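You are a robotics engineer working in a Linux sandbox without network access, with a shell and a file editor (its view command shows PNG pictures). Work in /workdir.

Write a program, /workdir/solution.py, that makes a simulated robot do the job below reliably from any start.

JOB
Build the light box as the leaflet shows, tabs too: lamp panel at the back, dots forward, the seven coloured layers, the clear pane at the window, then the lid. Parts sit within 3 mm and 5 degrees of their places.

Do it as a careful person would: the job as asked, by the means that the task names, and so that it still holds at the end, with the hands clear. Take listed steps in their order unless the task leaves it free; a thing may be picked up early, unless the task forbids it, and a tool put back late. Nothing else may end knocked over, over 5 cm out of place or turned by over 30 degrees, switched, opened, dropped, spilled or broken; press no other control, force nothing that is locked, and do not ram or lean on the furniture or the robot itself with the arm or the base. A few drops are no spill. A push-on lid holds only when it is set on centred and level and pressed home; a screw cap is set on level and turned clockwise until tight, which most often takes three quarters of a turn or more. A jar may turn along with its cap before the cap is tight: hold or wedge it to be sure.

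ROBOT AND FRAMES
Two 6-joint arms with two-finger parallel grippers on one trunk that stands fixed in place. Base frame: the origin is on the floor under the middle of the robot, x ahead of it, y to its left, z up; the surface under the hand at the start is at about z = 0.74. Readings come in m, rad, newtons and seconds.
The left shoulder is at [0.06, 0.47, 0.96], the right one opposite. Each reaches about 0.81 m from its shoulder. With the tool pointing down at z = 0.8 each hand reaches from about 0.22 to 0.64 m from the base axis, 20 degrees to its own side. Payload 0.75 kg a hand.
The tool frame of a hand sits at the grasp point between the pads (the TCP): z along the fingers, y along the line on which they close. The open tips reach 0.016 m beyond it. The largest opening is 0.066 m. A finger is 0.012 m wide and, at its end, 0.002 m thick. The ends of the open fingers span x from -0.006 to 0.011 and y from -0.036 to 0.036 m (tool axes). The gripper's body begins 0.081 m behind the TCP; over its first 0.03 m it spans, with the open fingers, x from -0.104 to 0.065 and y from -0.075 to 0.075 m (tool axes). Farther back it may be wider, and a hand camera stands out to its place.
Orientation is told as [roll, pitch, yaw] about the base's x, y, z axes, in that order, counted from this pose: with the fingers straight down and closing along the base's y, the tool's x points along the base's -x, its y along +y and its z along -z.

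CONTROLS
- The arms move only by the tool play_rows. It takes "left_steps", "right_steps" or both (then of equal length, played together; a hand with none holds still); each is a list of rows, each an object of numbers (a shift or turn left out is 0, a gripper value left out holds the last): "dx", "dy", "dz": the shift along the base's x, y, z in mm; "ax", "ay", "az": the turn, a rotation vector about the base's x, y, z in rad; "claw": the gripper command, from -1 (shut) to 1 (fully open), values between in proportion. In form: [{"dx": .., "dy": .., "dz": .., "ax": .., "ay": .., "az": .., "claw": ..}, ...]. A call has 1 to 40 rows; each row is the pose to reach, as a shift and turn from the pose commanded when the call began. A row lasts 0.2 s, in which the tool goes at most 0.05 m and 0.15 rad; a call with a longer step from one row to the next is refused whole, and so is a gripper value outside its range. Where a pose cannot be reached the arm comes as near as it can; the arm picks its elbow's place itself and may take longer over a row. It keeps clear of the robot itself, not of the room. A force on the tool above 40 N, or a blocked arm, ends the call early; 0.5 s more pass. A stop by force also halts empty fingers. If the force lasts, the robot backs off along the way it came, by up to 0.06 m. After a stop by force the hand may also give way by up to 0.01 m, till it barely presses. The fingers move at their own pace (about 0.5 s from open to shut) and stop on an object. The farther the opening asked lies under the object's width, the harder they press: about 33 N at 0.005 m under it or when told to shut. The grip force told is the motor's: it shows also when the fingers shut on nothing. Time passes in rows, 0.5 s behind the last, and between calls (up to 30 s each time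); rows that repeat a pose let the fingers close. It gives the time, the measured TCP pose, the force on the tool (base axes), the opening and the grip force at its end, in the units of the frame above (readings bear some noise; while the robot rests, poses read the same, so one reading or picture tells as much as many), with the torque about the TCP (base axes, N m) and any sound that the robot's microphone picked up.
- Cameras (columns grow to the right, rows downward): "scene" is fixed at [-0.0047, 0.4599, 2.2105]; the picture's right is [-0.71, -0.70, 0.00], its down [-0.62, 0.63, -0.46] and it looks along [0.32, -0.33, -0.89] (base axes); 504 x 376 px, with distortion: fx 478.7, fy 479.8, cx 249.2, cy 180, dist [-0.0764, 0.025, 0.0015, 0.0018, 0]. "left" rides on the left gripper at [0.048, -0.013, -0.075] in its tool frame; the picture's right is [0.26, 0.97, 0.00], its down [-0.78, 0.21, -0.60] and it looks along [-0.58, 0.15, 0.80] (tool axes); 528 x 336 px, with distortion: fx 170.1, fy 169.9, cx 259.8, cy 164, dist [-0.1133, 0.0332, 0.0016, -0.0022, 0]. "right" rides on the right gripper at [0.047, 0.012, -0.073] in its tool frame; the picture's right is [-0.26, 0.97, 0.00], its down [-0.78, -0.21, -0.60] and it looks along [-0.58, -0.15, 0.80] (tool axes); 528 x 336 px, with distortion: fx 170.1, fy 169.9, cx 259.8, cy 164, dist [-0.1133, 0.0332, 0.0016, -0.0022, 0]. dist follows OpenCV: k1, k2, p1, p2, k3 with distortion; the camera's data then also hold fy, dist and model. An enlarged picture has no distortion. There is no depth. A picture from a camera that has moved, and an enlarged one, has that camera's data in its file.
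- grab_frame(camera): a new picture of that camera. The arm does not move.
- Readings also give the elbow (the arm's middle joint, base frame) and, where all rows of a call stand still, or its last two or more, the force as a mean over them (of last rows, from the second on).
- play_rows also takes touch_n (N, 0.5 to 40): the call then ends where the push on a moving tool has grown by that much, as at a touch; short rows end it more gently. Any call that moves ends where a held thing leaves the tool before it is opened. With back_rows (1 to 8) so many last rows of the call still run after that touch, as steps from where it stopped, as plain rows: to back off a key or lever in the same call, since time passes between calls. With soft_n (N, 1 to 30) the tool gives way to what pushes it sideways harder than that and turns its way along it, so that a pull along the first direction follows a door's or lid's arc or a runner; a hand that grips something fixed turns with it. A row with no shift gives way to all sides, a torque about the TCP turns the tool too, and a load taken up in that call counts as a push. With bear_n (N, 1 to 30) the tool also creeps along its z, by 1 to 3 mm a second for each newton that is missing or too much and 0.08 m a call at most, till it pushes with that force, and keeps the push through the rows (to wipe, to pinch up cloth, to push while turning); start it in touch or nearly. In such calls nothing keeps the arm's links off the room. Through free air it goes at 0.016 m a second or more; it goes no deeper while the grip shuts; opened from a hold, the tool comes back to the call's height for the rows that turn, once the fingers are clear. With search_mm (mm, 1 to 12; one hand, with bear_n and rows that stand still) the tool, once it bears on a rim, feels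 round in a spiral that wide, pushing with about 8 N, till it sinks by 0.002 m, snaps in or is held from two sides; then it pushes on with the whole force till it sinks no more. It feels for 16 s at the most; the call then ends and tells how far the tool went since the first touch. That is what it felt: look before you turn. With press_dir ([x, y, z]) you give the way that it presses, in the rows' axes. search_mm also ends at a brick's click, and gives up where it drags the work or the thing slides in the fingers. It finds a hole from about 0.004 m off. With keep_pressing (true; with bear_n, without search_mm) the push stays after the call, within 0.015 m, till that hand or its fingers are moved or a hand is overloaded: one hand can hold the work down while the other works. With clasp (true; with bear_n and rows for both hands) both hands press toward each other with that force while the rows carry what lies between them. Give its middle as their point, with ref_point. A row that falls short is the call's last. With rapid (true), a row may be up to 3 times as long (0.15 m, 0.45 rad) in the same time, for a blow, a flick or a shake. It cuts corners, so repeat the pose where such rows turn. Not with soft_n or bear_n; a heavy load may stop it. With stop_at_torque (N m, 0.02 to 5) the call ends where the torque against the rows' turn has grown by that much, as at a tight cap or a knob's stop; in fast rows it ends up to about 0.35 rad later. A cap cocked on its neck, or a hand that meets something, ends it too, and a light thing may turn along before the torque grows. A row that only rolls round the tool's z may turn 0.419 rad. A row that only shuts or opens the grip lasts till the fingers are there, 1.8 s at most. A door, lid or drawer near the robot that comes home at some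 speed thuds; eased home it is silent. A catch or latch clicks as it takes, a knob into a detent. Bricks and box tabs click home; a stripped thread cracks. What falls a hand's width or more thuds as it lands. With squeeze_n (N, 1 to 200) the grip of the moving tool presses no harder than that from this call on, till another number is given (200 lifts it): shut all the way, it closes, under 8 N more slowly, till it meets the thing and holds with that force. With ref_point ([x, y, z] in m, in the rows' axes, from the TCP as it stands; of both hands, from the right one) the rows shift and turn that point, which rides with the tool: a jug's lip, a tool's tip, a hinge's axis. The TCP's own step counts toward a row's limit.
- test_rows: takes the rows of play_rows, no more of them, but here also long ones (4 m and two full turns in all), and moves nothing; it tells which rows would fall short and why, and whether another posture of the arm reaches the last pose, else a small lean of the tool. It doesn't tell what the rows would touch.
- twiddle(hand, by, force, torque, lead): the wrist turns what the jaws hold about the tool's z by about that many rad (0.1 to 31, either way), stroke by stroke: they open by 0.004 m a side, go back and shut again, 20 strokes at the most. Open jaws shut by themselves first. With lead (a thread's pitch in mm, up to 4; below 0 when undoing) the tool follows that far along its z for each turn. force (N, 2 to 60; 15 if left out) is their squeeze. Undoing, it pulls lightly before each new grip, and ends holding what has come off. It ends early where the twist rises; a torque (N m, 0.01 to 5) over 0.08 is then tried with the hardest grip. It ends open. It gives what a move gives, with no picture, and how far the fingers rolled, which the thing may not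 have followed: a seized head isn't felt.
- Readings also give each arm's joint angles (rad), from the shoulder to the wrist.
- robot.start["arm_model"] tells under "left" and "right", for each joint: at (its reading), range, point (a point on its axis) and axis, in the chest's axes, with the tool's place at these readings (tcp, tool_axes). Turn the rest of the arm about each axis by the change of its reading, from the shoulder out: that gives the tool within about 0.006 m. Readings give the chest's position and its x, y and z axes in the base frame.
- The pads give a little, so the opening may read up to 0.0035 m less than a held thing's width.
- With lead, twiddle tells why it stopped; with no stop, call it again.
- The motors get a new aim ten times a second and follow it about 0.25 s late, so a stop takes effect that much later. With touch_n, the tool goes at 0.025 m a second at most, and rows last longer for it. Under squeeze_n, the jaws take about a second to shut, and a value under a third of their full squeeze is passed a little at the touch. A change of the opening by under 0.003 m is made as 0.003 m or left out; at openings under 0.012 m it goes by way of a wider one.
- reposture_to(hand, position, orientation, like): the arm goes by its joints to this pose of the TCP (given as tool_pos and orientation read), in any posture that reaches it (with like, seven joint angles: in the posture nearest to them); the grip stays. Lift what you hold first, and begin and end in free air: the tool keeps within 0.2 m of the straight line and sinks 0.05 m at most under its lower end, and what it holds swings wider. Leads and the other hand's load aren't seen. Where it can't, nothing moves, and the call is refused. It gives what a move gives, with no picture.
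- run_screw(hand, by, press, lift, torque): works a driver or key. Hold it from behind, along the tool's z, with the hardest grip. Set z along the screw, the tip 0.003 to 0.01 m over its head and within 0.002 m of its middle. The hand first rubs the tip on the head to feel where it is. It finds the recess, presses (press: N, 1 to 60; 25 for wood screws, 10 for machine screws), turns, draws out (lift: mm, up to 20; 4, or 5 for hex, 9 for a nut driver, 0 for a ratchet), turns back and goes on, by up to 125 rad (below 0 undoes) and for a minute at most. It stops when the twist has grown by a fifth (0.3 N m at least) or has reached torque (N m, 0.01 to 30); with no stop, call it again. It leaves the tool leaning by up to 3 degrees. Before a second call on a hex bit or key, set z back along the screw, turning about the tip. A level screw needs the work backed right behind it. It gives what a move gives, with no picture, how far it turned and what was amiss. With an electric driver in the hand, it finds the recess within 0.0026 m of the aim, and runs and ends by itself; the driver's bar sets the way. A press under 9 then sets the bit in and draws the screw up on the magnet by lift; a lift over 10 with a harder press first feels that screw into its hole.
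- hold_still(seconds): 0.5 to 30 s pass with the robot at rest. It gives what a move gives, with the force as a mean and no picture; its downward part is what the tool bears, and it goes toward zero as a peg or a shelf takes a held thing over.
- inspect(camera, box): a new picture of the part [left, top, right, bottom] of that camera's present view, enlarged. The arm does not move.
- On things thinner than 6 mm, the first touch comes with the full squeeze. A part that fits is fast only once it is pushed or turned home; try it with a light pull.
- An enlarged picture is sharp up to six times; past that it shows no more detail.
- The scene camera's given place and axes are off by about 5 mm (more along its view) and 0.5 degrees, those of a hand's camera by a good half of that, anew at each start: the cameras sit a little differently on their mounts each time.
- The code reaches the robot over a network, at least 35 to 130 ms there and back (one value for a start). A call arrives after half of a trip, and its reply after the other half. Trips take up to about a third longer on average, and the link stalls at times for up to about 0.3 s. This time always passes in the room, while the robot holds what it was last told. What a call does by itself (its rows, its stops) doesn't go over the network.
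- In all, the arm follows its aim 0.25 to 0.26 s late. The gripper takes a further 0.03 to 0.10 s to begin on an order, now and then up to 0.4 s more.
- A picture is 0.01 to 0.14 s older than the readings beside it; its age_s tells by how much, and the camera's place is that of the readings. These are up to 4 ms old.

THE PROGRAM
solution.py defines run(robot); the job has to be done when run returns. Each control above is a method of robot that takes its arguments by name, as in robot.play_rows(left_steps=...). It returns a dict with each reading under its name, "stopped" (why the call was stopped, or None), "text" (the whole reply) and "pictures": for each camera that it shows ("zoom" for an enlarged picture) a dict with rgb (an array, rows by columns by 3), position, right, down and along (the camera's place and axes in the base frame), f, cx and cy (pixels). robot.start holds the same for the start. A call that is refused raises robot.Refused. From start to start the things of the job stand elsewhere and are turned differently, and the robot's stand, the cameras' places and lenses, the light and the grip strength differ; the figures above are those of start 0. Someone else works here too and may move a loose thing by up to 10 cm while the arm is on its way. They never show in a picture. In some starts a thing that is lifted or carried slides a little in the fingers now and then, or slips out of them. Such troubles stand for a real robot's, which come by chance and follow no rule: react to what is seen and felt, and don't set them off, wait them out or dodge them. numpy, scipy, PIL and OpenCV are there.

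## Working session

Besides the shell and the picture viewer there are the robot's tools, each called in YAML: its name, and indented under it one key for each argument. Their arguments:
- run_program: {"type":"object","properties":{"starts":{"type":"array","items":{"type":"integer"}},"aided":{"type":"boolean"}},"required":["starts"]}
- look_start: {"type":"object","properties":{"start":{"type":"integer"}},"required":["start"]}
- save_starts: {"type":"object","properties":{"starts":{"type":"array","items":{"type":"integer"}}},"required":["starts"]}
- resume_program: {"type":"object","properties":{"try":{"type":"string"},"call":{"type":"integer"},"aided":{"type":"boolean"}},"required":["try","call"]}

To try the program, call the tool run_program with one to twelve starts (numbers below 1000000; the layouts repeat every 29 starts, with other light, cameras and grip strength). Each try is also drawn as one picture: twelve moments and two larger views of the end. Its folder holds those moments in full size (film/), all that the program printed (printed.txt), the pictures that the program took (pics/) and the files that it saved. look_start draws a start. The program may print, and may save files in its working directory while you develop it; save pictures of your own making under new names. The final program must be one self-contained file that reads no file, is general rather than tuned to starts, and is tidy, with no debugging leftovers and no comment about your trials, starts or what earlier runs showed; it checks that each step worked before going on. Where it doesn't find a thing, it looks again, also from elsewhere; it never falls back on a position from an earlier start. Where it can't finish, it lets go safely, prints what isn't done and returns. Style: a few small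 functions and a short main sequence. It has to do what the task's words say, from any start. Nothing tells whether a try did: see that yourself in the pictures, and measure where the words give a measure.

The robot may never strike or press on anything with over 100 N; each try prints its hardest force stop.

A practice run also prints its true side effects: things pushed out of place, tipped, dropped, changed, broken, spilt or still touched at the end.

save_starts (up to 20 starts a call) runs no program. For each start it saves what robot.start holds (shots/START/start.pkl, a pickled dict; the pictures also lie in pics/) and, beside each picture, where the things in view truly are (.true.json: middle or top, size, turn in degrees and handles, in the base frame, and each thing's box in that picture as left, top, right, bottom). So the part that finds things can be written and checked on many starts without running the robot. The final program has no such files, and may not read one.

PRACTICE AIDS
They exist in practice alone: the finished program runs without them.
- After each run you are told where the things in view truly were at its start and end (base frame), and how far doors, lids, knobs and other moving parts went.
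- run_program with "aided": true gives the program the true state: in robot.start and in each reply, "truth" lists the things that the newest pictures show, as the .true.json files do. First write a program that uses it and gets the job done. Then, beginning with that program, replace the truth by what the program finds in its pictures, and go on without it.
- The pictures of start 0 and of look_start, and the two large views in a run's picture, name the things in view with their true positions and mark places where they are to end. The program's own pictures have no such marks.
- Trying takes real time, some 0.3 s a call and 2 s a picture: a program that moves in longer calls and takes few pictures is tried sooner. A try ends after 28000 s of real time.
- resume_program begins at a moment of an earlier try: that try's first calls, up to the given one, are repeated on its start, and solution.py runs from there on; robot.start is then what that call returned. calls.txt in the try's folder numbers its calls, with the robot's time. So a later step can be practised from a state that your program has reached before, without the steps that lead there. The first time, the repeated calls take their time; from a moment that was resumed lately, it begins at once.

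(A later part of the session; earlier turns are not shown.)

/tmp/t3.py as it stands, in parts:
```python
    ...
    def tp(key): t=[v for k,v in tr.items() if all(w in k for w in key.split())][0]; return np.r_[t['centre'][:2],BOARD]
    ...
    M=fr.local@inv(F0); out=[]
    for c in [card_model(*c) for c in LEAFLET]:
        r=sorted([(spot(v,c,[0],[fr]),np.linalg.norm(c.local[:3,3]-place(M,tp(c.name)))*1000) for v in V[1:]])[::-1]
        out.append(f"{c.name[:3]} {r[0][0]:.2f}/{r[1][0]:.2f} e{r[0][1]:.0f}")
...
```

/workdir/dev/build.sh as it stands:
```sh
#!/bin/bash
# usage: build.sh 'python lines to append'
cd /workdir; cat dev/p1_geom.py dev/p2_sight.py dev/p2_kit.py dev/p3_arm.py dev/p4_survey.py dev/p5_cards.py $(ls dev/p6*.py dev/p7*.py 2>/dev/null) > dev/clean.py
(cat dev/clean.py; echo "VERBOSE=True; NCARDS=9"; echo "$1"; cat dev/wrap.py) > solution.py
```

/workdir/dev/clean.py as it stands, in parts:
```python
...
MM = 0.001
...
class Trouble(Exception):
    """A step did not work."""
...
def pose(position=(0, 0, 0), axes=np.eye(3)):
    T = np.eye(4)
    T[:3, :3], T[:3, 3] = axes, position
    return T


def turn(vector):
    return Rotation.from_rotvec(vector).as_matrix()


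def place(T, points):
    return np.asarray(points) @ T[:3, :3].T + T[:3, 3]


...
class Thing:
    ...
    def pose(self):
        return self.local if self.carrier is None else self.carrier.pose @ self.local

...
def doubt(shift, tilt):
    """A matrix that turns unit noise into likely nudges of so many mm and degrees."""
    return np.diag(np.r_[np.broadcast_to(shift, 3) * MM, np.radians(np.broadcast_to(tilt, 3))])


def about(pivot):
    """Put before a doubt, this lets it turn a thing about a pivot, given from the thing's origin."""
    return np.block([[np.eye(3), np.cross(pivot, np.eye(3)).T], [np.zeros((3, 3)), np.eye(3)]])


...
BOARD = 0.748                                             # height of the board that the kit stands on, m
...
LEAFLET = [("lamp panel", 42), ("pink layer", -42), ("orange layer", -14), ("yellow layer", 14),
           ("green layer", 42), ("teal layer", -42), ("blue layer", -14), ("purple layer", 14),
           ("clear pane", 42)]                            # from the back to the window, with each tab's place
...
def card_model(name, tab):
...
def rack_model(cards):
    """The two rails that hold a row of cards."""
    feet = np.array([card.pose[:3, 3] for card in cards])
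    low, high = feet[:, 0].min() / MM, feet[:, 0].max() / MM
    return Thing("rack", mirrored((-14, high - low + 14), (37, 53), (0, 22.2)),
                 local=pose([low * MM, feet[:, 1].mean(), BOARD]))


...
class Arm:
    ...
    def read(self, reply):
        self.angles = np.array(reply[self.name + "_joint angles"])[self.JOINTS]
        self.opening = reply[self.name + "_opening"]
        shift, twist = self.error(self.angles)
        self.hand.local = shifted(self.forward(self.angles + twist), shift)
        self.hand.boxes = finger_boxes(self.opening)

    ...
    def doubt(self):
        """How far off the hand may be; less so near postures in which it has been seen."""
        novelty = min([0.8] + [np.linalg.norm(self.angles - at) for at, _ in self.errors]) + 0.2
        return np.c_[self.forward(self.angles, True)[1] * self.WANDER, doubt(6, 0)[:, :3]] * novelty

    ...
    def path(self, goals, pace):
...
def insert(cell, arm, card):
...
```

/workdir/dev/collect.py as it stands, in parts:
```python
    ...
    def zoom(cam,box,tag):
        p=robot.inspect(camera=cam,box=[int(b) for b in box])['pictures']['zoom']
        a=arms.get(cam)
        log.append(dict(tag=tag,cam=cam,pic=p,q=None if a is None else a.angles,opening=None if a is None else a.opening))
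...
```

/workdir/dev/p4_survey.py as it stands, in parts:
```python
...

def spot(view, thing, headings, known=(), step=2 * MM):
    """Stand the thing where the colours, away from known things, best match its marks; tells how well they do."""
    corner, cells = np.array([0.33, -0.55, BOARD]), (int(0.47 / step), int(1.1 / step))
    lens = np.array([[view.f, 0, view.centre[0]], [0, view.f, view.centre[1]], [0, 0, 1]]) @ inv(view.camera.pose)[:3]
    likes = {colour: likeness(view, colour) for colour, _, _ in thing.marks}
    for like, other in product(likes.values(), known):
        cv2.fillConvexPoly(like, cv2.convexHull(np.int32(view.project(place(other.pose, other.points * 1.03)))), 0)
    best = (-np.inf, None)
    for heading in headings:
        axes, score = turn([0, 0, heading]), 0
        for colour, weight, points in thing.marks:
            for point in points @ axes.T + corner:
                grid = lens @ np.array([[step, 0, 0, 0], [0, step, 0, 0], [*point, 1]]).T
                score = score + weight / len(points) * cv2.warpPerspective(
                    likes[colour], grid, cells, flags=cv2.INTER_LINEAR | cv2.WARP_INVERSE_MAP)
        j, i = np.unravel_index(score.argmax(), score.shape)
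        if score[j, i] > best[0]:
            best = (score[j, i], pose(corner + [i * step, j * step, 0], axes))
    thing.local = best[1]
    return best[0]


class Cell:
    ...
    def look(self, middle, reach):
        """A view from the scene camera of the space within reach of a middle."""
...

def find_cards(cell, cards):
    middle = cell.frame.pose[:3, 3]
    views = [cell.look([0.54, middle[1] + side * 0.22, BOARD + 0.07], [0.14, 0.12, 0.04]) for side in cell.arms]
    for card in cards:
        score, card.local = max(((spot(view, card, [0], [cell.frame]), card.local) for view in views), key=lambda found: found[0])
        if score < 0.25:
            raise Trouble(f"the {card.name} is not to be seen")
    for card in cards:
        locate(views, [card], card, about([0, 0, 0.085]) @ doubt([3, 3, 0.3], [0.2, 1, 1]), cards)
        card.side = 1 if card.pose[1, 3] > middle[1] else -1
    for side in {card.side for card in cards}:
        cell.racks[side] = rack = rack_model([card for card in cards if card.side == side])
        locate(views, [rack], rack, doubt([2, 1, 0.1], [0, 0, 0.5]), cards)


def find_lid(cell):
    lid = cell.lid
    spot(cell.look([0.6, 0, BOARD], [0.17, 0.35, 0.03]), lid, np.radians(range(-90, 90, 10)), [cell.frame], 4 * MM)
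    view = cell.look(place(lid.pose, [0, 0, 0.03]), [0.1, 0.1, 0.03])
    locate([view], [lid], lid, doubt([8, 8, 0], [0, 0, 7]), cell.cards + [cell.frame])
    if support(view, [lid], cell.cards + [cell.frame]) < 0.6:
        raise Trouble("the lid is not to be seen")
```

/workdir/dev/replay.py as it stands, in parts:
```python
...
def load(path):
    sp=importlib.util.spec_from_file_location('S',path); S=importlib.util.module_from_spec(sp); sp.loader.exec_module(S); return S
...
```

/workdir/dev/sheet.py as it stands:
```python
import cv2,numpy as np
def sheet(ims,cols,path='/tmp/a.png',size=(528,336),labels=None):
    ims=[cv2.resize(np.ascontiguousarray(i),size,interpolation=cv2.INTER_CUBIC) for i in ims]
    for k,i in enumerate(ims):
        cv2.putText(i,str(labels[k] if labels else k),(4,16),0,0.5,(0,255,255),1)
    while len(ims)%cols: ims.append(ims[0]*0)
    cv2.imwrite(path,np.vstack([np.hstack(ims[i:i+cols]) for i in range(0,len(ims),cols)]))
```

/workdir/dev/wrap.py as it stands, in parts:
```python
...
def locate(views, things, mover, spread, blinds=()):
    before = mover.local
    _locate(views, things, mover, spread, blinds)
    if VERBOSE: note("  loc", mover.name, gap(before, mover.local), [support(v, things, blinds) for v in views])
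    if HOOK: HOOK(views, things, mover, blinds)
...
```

View /tmp/a.png

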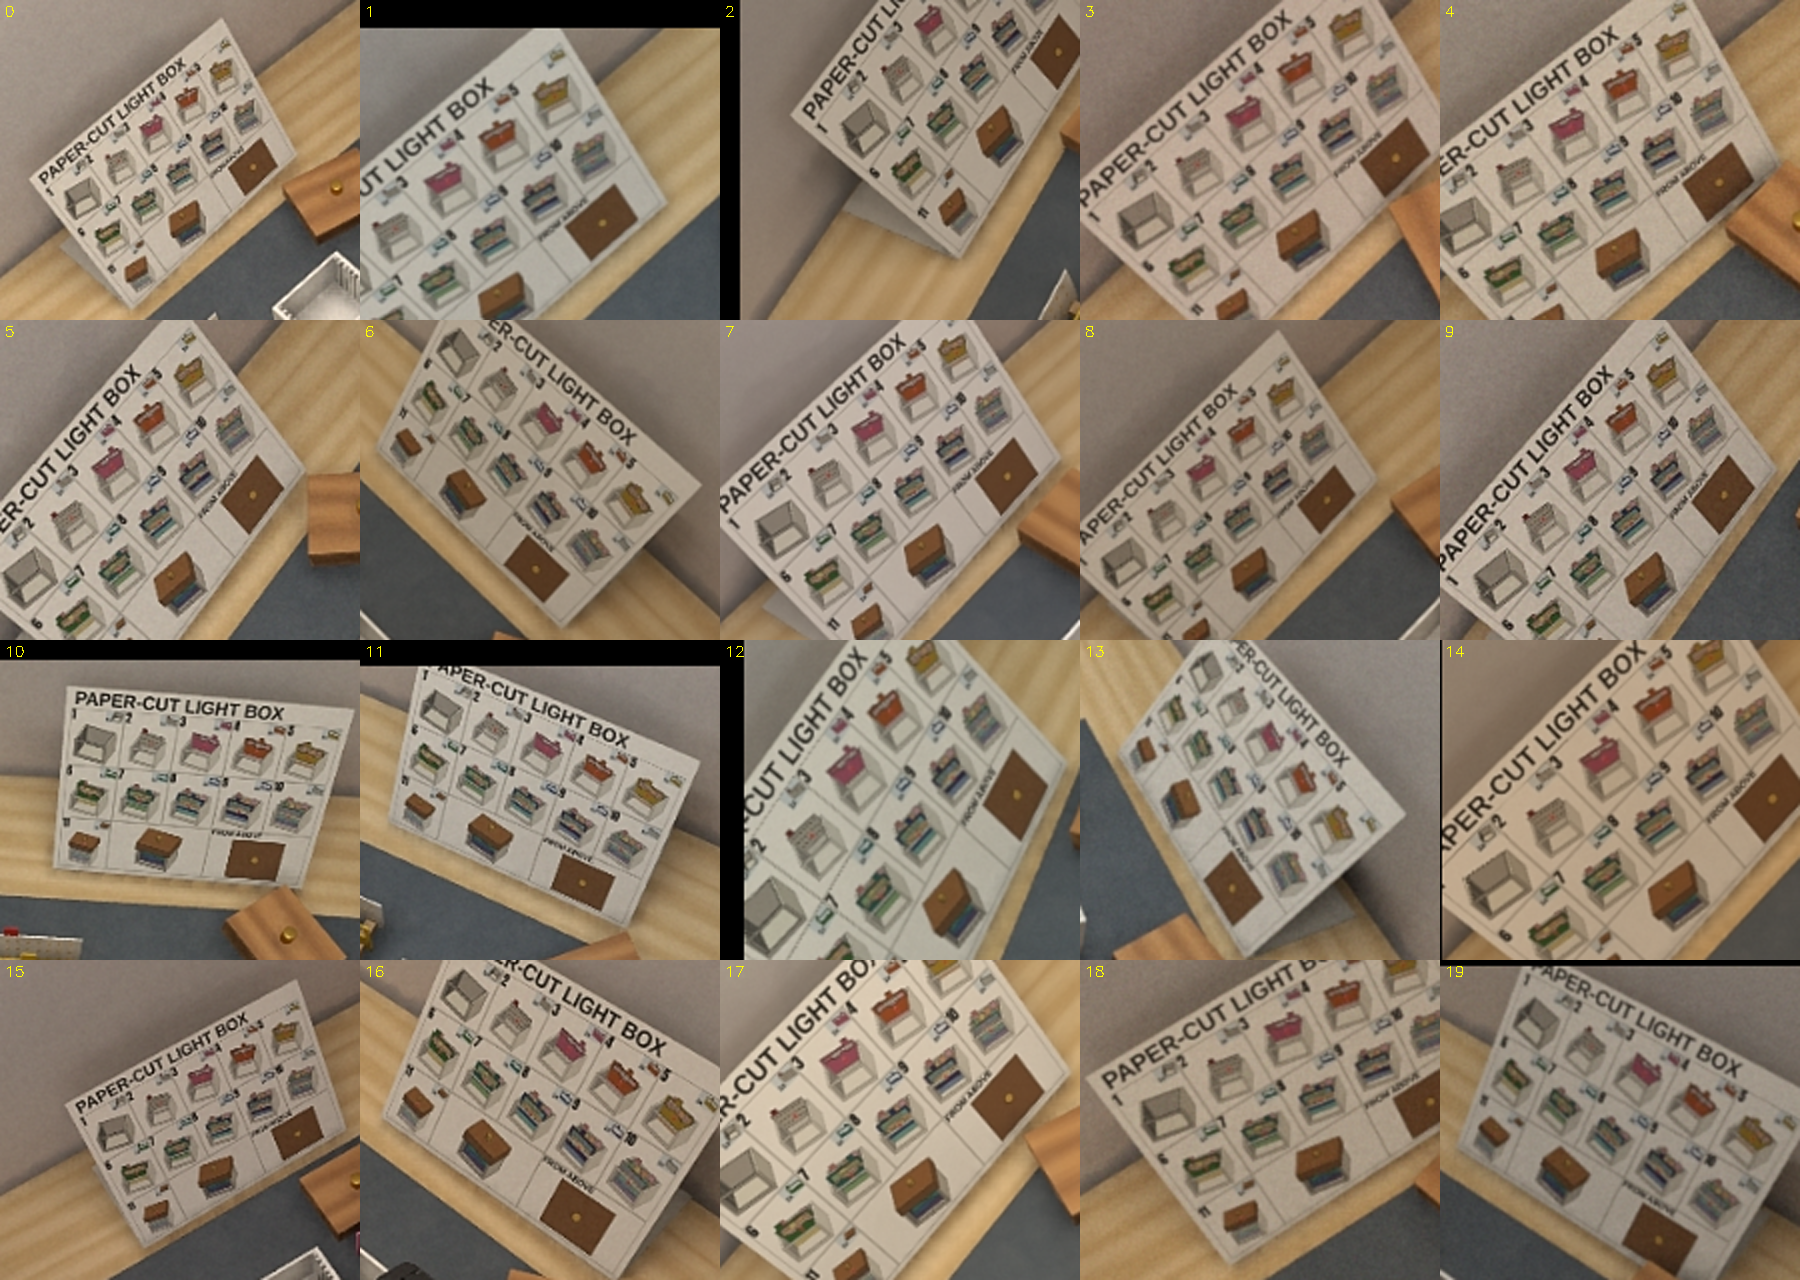

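```bash
cd /workdir/dev && python3 - <<'E'
s=open('p4_survey.py').read()
s=s.replace('''def spot(view, thing, headings, known=(), step=2 * MM):
    """Stand the thing where the colours, away from known things, best match its marks; tells how well they do."""
    corner, cells = np.array([0.33, -0.55, BOARD]), (int(0.47 / step), int(1.1 / step))
''','''def spot(view, thing, headings, known=(), step=2 * MM, fits=lambda places: True):
    """Stand the thing where the colours, away from known things, best match its marks; tells how well they do."""
    corner, cells = np.array([0.33, -0.55, BOARD]), (int(0.47 / step), int(1.1 / step))
    allowed = fits(np.dstack(np.meshgrid(*map(range, cells))) * step + corner[:2])
''')
s=s.replace('''        axes, score = turn([0, 0, heading]), 0
''','''        axes, score = turn([0, 0, heading]), np.where(allowed, 0, -9)
''')
a=s.index('def find_cards'); b=s.index('def find_lid')
s=s[:a]+'''def in_row(places, cards):
    """Whether a card could stand at these places, in a row with some of those cards."""
    dx, dy = np.abs(places[..., None, :] - [card.pose[:2, 3] for card in cards]).transpose(3, 0, 1, 2)
    return ((dy < 0.012) & (dx < 0.09)).any(2) & ~((dy < 0.06) & (dx < 0.02)).any(2)


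def find_cards(cell, cards):
    middle, found = cell.frame.pose[:3, 3], []
    views = [cell.look([0.54, middle[1] + side * 0.22, BOARD + 0.07], [0.14, 0.12, 0.04]) for side in cell.arms]
    for card in sorted(cards, key=lambda card: card.colour == "white"):
        def fits(places):
            return card.colour != "white" or in_row(places, found)

        score, card.local = max(((spot(view, card, [0], [cell.frame], fits=fits), card.local) for view in views),
                                key=lambda match: match[0])
        if score < 0.25:
            raise Trouble(f"the {card.name} is not to be seen")
        found.append(card)
    for card in cards:
        locate(views, [card], card, about([0, 0, 0.085]) @ doubt([3, 3, 0.3], [0.2, 1, 1]), cards)
        card.side = 1 if card.pose[1, 3] > middle[1] else -1
    for side in {card.side for card in cards}:
        cell.racks[side] = rack = rack_model([card for card in cards if card.side == side])
        locate(views, [rack], rack, doubt([2, 1, 0.1], [0, 0, 0.5]), cards)


'''+s[b:]
open('p4_survey.py','w').write(s)
t=open('/tmp/t3.py').read()
t=t.replace("for c in [card_model(*c) for c in LEAFLET]:","found=[]\n    for c in [card_model(*c) for c in LEAFLET]:")
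t=t.replace("r=sorted([(spot(v,c,[0],[fr]),np.linalg.norm(c.local[:3,3]-place(M,tp(c.name)))*1000) for v in V[1:]])[::-1]","r=sorted([(spot(v,c,[0],[fr],fits=lambda p:c.colour!='white' or in_row(p,found)),np.linalg.norm(c.local[:3,3]-place(M,tp(c.name)))*1000,c.local) for v in V[1:]],key=lambda a:-a[0]); c.local=r[0][2]; found.append(c)")
open('/tmp/t3.py','w').write(t)
E
./build.sh 'VERBOSE=False; NCARDS=0' && cd /workdir && python3 /tmp/t3.py 011 013
```

```text
008_start0 lam 0.95/0.45 e1 pin 0.94/0.14 e1 ora 0.75/0.20 e1 yel 0.93/0.21 e1 gre 0.92/0.03 e2 tea 0.92/0.03 e2 blu 0.93/0.07 e1 pur 0.94/0.09 e0 cle 0.94/0.26 e2
008_start12 lam 0.85/0.27 e2 pin 0.72/0.11 e2 ora 0.73/0.18 e2 yel 0.66/0.23 e1 gre 0.78/0.03 e4 tea 0.70/0.03 e1 blu 0.62/0.10 e4 pur 0.74/0.12 e1 cle 0.54/0.42 e2
008_start13 lam 0.61/0.39 e7 pin 0.90/0.19 e1 ora 0.64/0.19 e4 yel 0.70/0.18 e7 gre 0.77/0.03 e1 tea 0.75/0.02 e1 blu 0.81/0.06 e2 pur 0.83/0.13 e2 cle 0.77/0.25 e2
008_start18 lam 0.86/0.48 e2 pin 0.85/0.16 e1 ora 0.87/0.22 e1 yel 0.88/0.22 e1 gre 0.86/0.04 e2 tea 0.76/0.01 e1 blu 0.82/0.03 e0 pur 0.84/0.07 e2 cle 0.90/0.30 e4
008_start6 lam 0.67/0.44 e2 pin 0.80/0.20 e1 ora 0.69/0.25 e3 yel 0.72/0.20 e3 gre 0.78/0.04 e1 tea 0.76/0.02 e1 blu 0.73/0.03 e2 pur 0.84/0.08 e1 cle 0.88/0.14 e3
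007_start2 lam 0.81/0.44 e2 pin 0.86/0.14 e1 ora 0.92/0.18 e1 yel 0.91/0.22 e0 gre 0.94/0.04 e3 tea 0.88/0.02 e1 blu 0.86/0.03 e3 pur 0.91/0.08 e1 cle 0.92/0.19 e4
011_start0 lam 0.94/0.45 e2 pin 0.92/0.14 e3 ora 0.76/0.20 e1 yel 0.93/0.22 e1 gre 0.93/0.03 e1 tea 0.89/0.03 e1 blu 0.92/0.05 e1 pur 0.92/0.09 e1 cle 0.94/0.22 e1
013_start1 lam 0.73/0.32 e0 pin 0.76/0.14 e1 ora 0.66/0.22 e0 yel 0.72/0.18 e0 gre 0.75/0.04 e2 tea 0.57/0.03 e2 blu 0.65/0.06 e2 pur 0.67/0.15 e2 cle 0.60/0.26 e2
```

run_program:
  starts: [1]
  aided: true

```text
start 1: the program ran to its end; ended at 38 s after 26 calls; force stops 0; side effects: scene lid is still touched; picture: runs/014_start1/film.png
truly, at the start (base frame, m): clear pane middle [0.432, -0.175, 0.801], turned -90.0 degrees; purple landscape layer middle [0.492, 0.235, 0.801], turned -90.0 degrees; blue landscape layer middle [0.465, -0.175, 0.801], turned -90.0 degrees; teal landscape layer middle [0.452, 0.235, 0.801], turned -90.0 degrees; green landscape layer middle [0.502, -0.175, 0.801], turned -90.0 degrees; yellow landscape layer middle [0.572, 0.235, 0.801], turned -90.0 degrees; orange landscape layer middle [0.532, 0.235, 0.801], turned -90.0 degrees; pink landscape layer middle [0.537, -0.175, 0.801], turned -90.0 degrees; white lamp panel middle [0.612, 0.235, 0.801], turned -90.0 degrees; wooden light box lid middle [0.635, -0.175, 0.776], turned -90.0 degrees; white light box frame middle [0.495, 0.03, 0.794], turned -90.0 degrees; slate project board middle [0.565, 0.03, 0.755], turned -90.0 degrees
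truly, at the end (base frame, m): clear pane middle [0.428, -0.175, 0.801], turned -90.0 degrees; purple landscape layer middle [0.49, 0.235, 0.801], turned -90.0 degrees; blue landscape layer middle [0.465, -0.175, 0.801], turned -90.0 degrees; teal landscape layer middle [0.45, 0.235, 0.801], turned -90.0 degrees; green landscape layer middle [0.5, -0.175, 0.801], turned -90.0 degrees; yellow landscape layer middle [0.57, 0.235, 0.801], turned -90.0 degrees; orange landscape layer middle [0.53, 0.235, 0.801], turned -90.0 degrees; pink landscape layer middle [0.533, -0.175, 0.801], turned -90.0 degrees; white lamp panel middle [0.61, 0.235, 0.801], turned -90.0 degrees; wooden light box lid middle [0.484, -0.018, 0.947], turned -89.0 degrees; white light box frame middle [0.495, 0.03, 0.794], turned -90.0 degrees; slate project board middle [0.565, 0.03, 0.755], turned -90.0 degrees; light box leaflet middle [0.872, 0.143, 0.873], turned -91.0 degrees
[12] stretch 0.52
[18] knob [  1.5   0.4   2.2   4.3  -3.5 -12.9]
[19] opening 20.5
Traceback (most recent call last):
  File "solution.py", line 838, in run
    _run(Logged(robot))
    ~~~~^^^^^^^^^^^^^^^
  File "solution.py", line 797, in run
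    arm.move(nudge(goal, [0, -0.03, 0.06, 0.35, 0, 0]) @ grip)
    ~~~~~~~~^^^^^^^^^^^^^^^^^^^^^^^^^^^^^^^^^^^^^^^^^^^^^^^^^^
  File "solution.py", line 449, in move
    path = self.path(goals, pace)
  File "solution.py", line 436, in path
    raise Trouble(f"the {self.name} arm cannot reach {goal[:3, 3].round(3)}")
<run_path>.Trouble: the right arm cannot reach [ 0.5 -0.   1. ]
cpu 7 t 37.7 calls 26 pics 14
```

```bash
cd /workdir && ls runs/014_start1/pics | grep png; python3 - <<'E'
import sys,glob,cv2; sys.path.insert(0,'dev')
from sheet import sheet
f=sorted(glob.glob('runs/014_start1/pics/*zoom.png'))[-6:]
sheet([cv2.imread(x) for x in f],2,size=(900,572),labels=[x[-14:] for x in f])
print([cv2.imread(x).shape for x in f])
E
ls -la /tmp/a.png
```

```text
000_left.png
000_right.png
000_scene.png
002_zoom.png
005_zoom.png
006_zoom.png
007_zoom.png
008_zoom.png
009_zoom.png
010_zoom.png
011_zoom.png
017_zoom.png
019_zoom.png
021_zoom.png
028_zoom.png
030_zoom.png
031_zoom.png
[(335, 528, 3), (335, 528, 3), (335, 528, 3), (335, 528, 3), (335, 528, 3), (335, 528, 3)]
-rw-r--r-- 1 agent agent 3172061 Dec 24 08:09 /tmp/a.png
```

View /tmp/a.png

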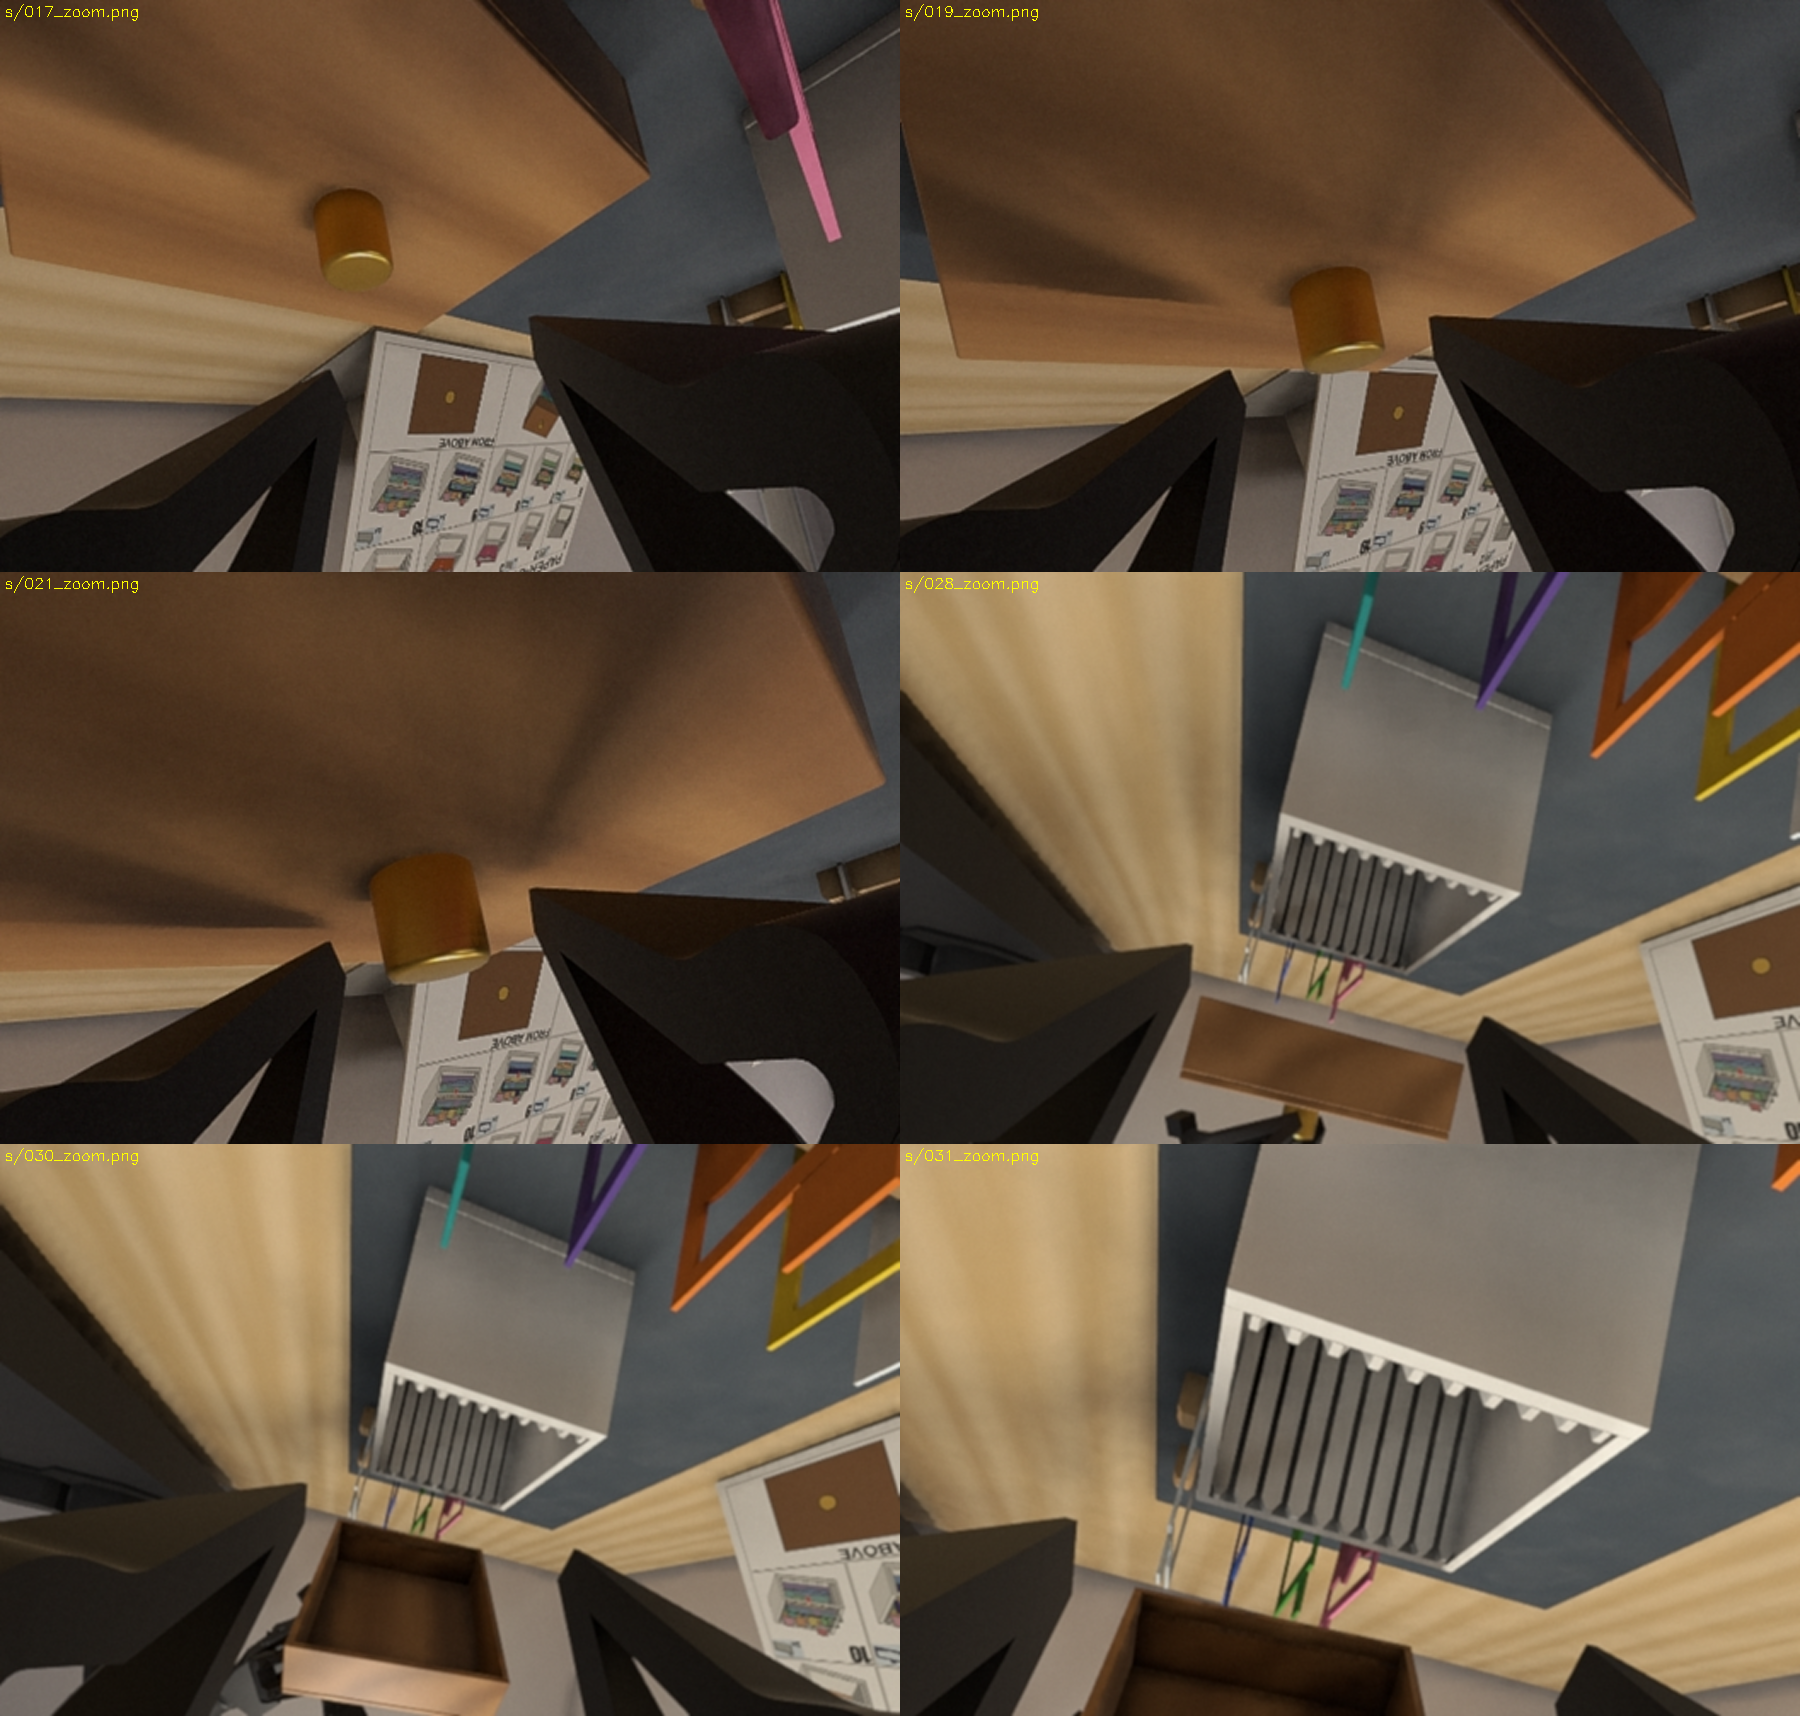

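```bash
cd /workdir && python3 - <<'E'
import sys,glob,cv2,numpy as np; sys.path.insert(0,'dev')
a=cv2.imread('runs/014_start1/pics/030_zoom.png')[210:335,150:310]; b=cv2.imread('runs/014_start1/pics/031_zoom.png')[245:335,95:325]
g=lambda x,k:np.uint8(255*(cv2.resize(x,None,fx=k,fy=k,interpolation=cv2.INTER_CUBIC)/255.)**.55)
a=g(a,8); b=g(b,6)
W=max(a.shape[1],b.shape[1]); im=np.vstack([np.pad(x,((0,0),(0,W-x.shape[1]),(0,0))) for x in (a,b)])
cv2.imwrite('/tmp/a.png',im)
E
ls -la /tmp/a.png; python3 - <<'E'
import pickle
st,C=pickle.load(open('/workdir/runs/014_start1/log.pkl','rb'))
for t in st['truth']: print(t)
print(C[-1][2].get('truth'))
E
```

```text
-rw-r--r-- 1 agent agent 1268844 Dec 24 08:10 /tmp/a.png
{'name': 'clear pane', 'centre': [0.432, -0.175, 0.801], 'size': [0.13, 0.002, 0.107], 'yaw': -90.0, 'tilt': 2, 'foot_top_z': [0.748, 0.855]}
{'name': 'purple landscape layer', 'centre': [0.492, 0.235, 0.801], 'size': [0.13, 0.002, 0.107], 'yaw': -90.0, 'tilt': 2, 'foot_top_z': [0.748, 0.855]}
{'name': 'blue landscape layer', 'centre': [0.465, -0.175, 0.801], 'size': [0.13, 0.002, 0.107], 'yaw': -90.0, 'tilt': 0, 'foot_top_z': [0.748, 0.855]}
{'name': 'teal landscape layer', 'centre': [0.452, 0.235, 0.801], 'size': [0.13, 0.002, 0.107], 'yaw': -90.0, 'tilt': 2, 'foot_top_z': [0.748, 0.855]}
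{'name': 'green landscape layer', 'centre': [0.502, -0.175, 0.801], 'size': [0.13, 0.002, 0.107], 'yaw': -90.0, 'tilt': 2, 'foot_top_z': [0.748, 0.855]}
{'name': 'yellow landscape layer', 'centre': [0.572, 0.235, 0.801], 'size': [0.13, 0.002, 0.107], 'yaw': -90.0, 'tilt': 2, 'foot_top_z': [0.748, 0.855]}
{'name': 'orange landscape layer', 'centre': [0.532, 0.235, 0.801], 'size': [0.13, 0.002, 0.107], 'yaw': -90.0, 'tilt': 2, 'foot_top_z': [0.748, 0.855]}
{'name': 'pink landscape layer', 'centre': [0.537, -0.175, 0.801], 'size': [0.13, 0.002, 0.107], 'yaw': -90.0, 'tilt': 2, 'foot_top_z': [0.748, 0.855]}
{'name': 'white lamp panel', 'centre': [0.612, 0.235, 0.801], 'size': [0.13, 0.002, 0.107], 'yaw': -90.0, 'tilt': 2, 'foot_top_z': [0.748, 0.855]}
{'name': 'wooden light box lid', 'centre': [0.635, -0.175, 0.776], 'size': [0.155, 0.124, 0.057], 'yaw': -90.0, 'tilt': 0, 'foot_top_z': [0.748, 0.805]}
{'name': 'white light box frame', 'centre': [0.495, 0.03, 0.794], 'size': [0.145, 0.114, 0.093], 'yaw': -90.0, 'tilt': 0, 'foot_top_z': [0.748, 0.841]}
{'name': 'slate project board', 'centre': [0.565, 0.03, 0.755], 'size': [0.72, 0.33, 0.03], 'yaw': -90.0, 'tilt': 0, 'foot_top_z': [0.74, 0.77]}
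[{'name': 'clear pane', 'centre': [0.428, -0.175, 0.801], 'size': [0.13, 0.002, 0.107], 'yaw': -90.0, 'tilt': 2, 'foot_top_z': [0.748, 0.855]}, {'name': 'purple landscape layer', 'centre': [0.49, 0.235, 0.801], 'size': [0.13, 0.002, 0.107], 'yaw': -90.0, 'tilt': 0, 'foot_top_z': [0.748, 0.855]}, {'name': 'blue landscape layer', 'centre': [0.465, -0.175, 0.801], 'size': [0.13, 0.002, 0.107], 'yaw': -90.0, 'tilt': 0, 'foot_top_z': [0.748, 0.855]}, {'name': 'teal landscape layer', 'centre': [0.45, 0.235, 0.801], 'size': [0.13, 0.002, 0.107], 'yaw': -90.0, 'tilt': 0, 'foot_top_z': [0.748, 0.855]}, {'name': 'green landscape layer', 'centre': [0.5, -0.175, 0.801], 'size': [0.13, 0.002, 0.107], 'yaw': -90.0, 'tilt': 0, 'foot_top_z': [0.748, 0.855]}, {'name': 'yellow landscape layer', 'centre': [0.57, 0.235, 0.801], 'size': [0.13, 0.002, 0.107], 'yaw': -90.0, 'tilt': 0, 'foot_top_z': [0.748, 0.855]}, {'name': 'orange landscape layer', 'centre': [0.53, 0.235, 0.801], 'size': [0.13, 0.002, 0.107], 'yaw': -90.0, 'tilt': 0, 'foot_top_z': [0.748, 0.855]}, {'name': 'pink landscape layer', 'centre': [0.533, -0.175, 0.801], 'size': [0.13, 0.002, 0.107], 'yaw': -90.0, 'tilt': 3, 'foot_top_z': [0.748, 0.855]}, {'name': 'white lamp panel', 'centre': [0.61, 0.235, 0.801], 'size': [0.13, 0.002, 0.107], 'yaw': -90.0, 'tilt': 0, 'foot_top_z': [0.748, 0.855]}, {'name': 'wooden light box lid', 'centre': [0.484, -0.018, 0.947], 'size': [0.155, 0.124, 0.057], 'yaw': -89.0, 'tilt': 40, 'foot_top_z': [0.874, 1.021]}, {'name': 'white light box frame', 'centre': [0.495, 0.03, 0.794], 'size': [0.145, 0.114, 0.093], 'yaw': -90.0, 'tilt': 0, 'foot_top_z': [0.748, 0.841]}, {'name': 'slate project board', 'centre': [0.565, 0.03, 0.755], 'size': [0.72, 0.33, 0.03], 'yaw': -90.0, 'tilt': 0, 'foot_top_z': [0.74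, 0.77]}, {'name': 'light box leaflet', 'centre': [0.872, 0.143, 0.873], 'size': [0.42, 0.193, 0.265], 'yaw': -91.0, 'tilt': 0, 'foot_top_z': [0.74, 1.005]}]
```

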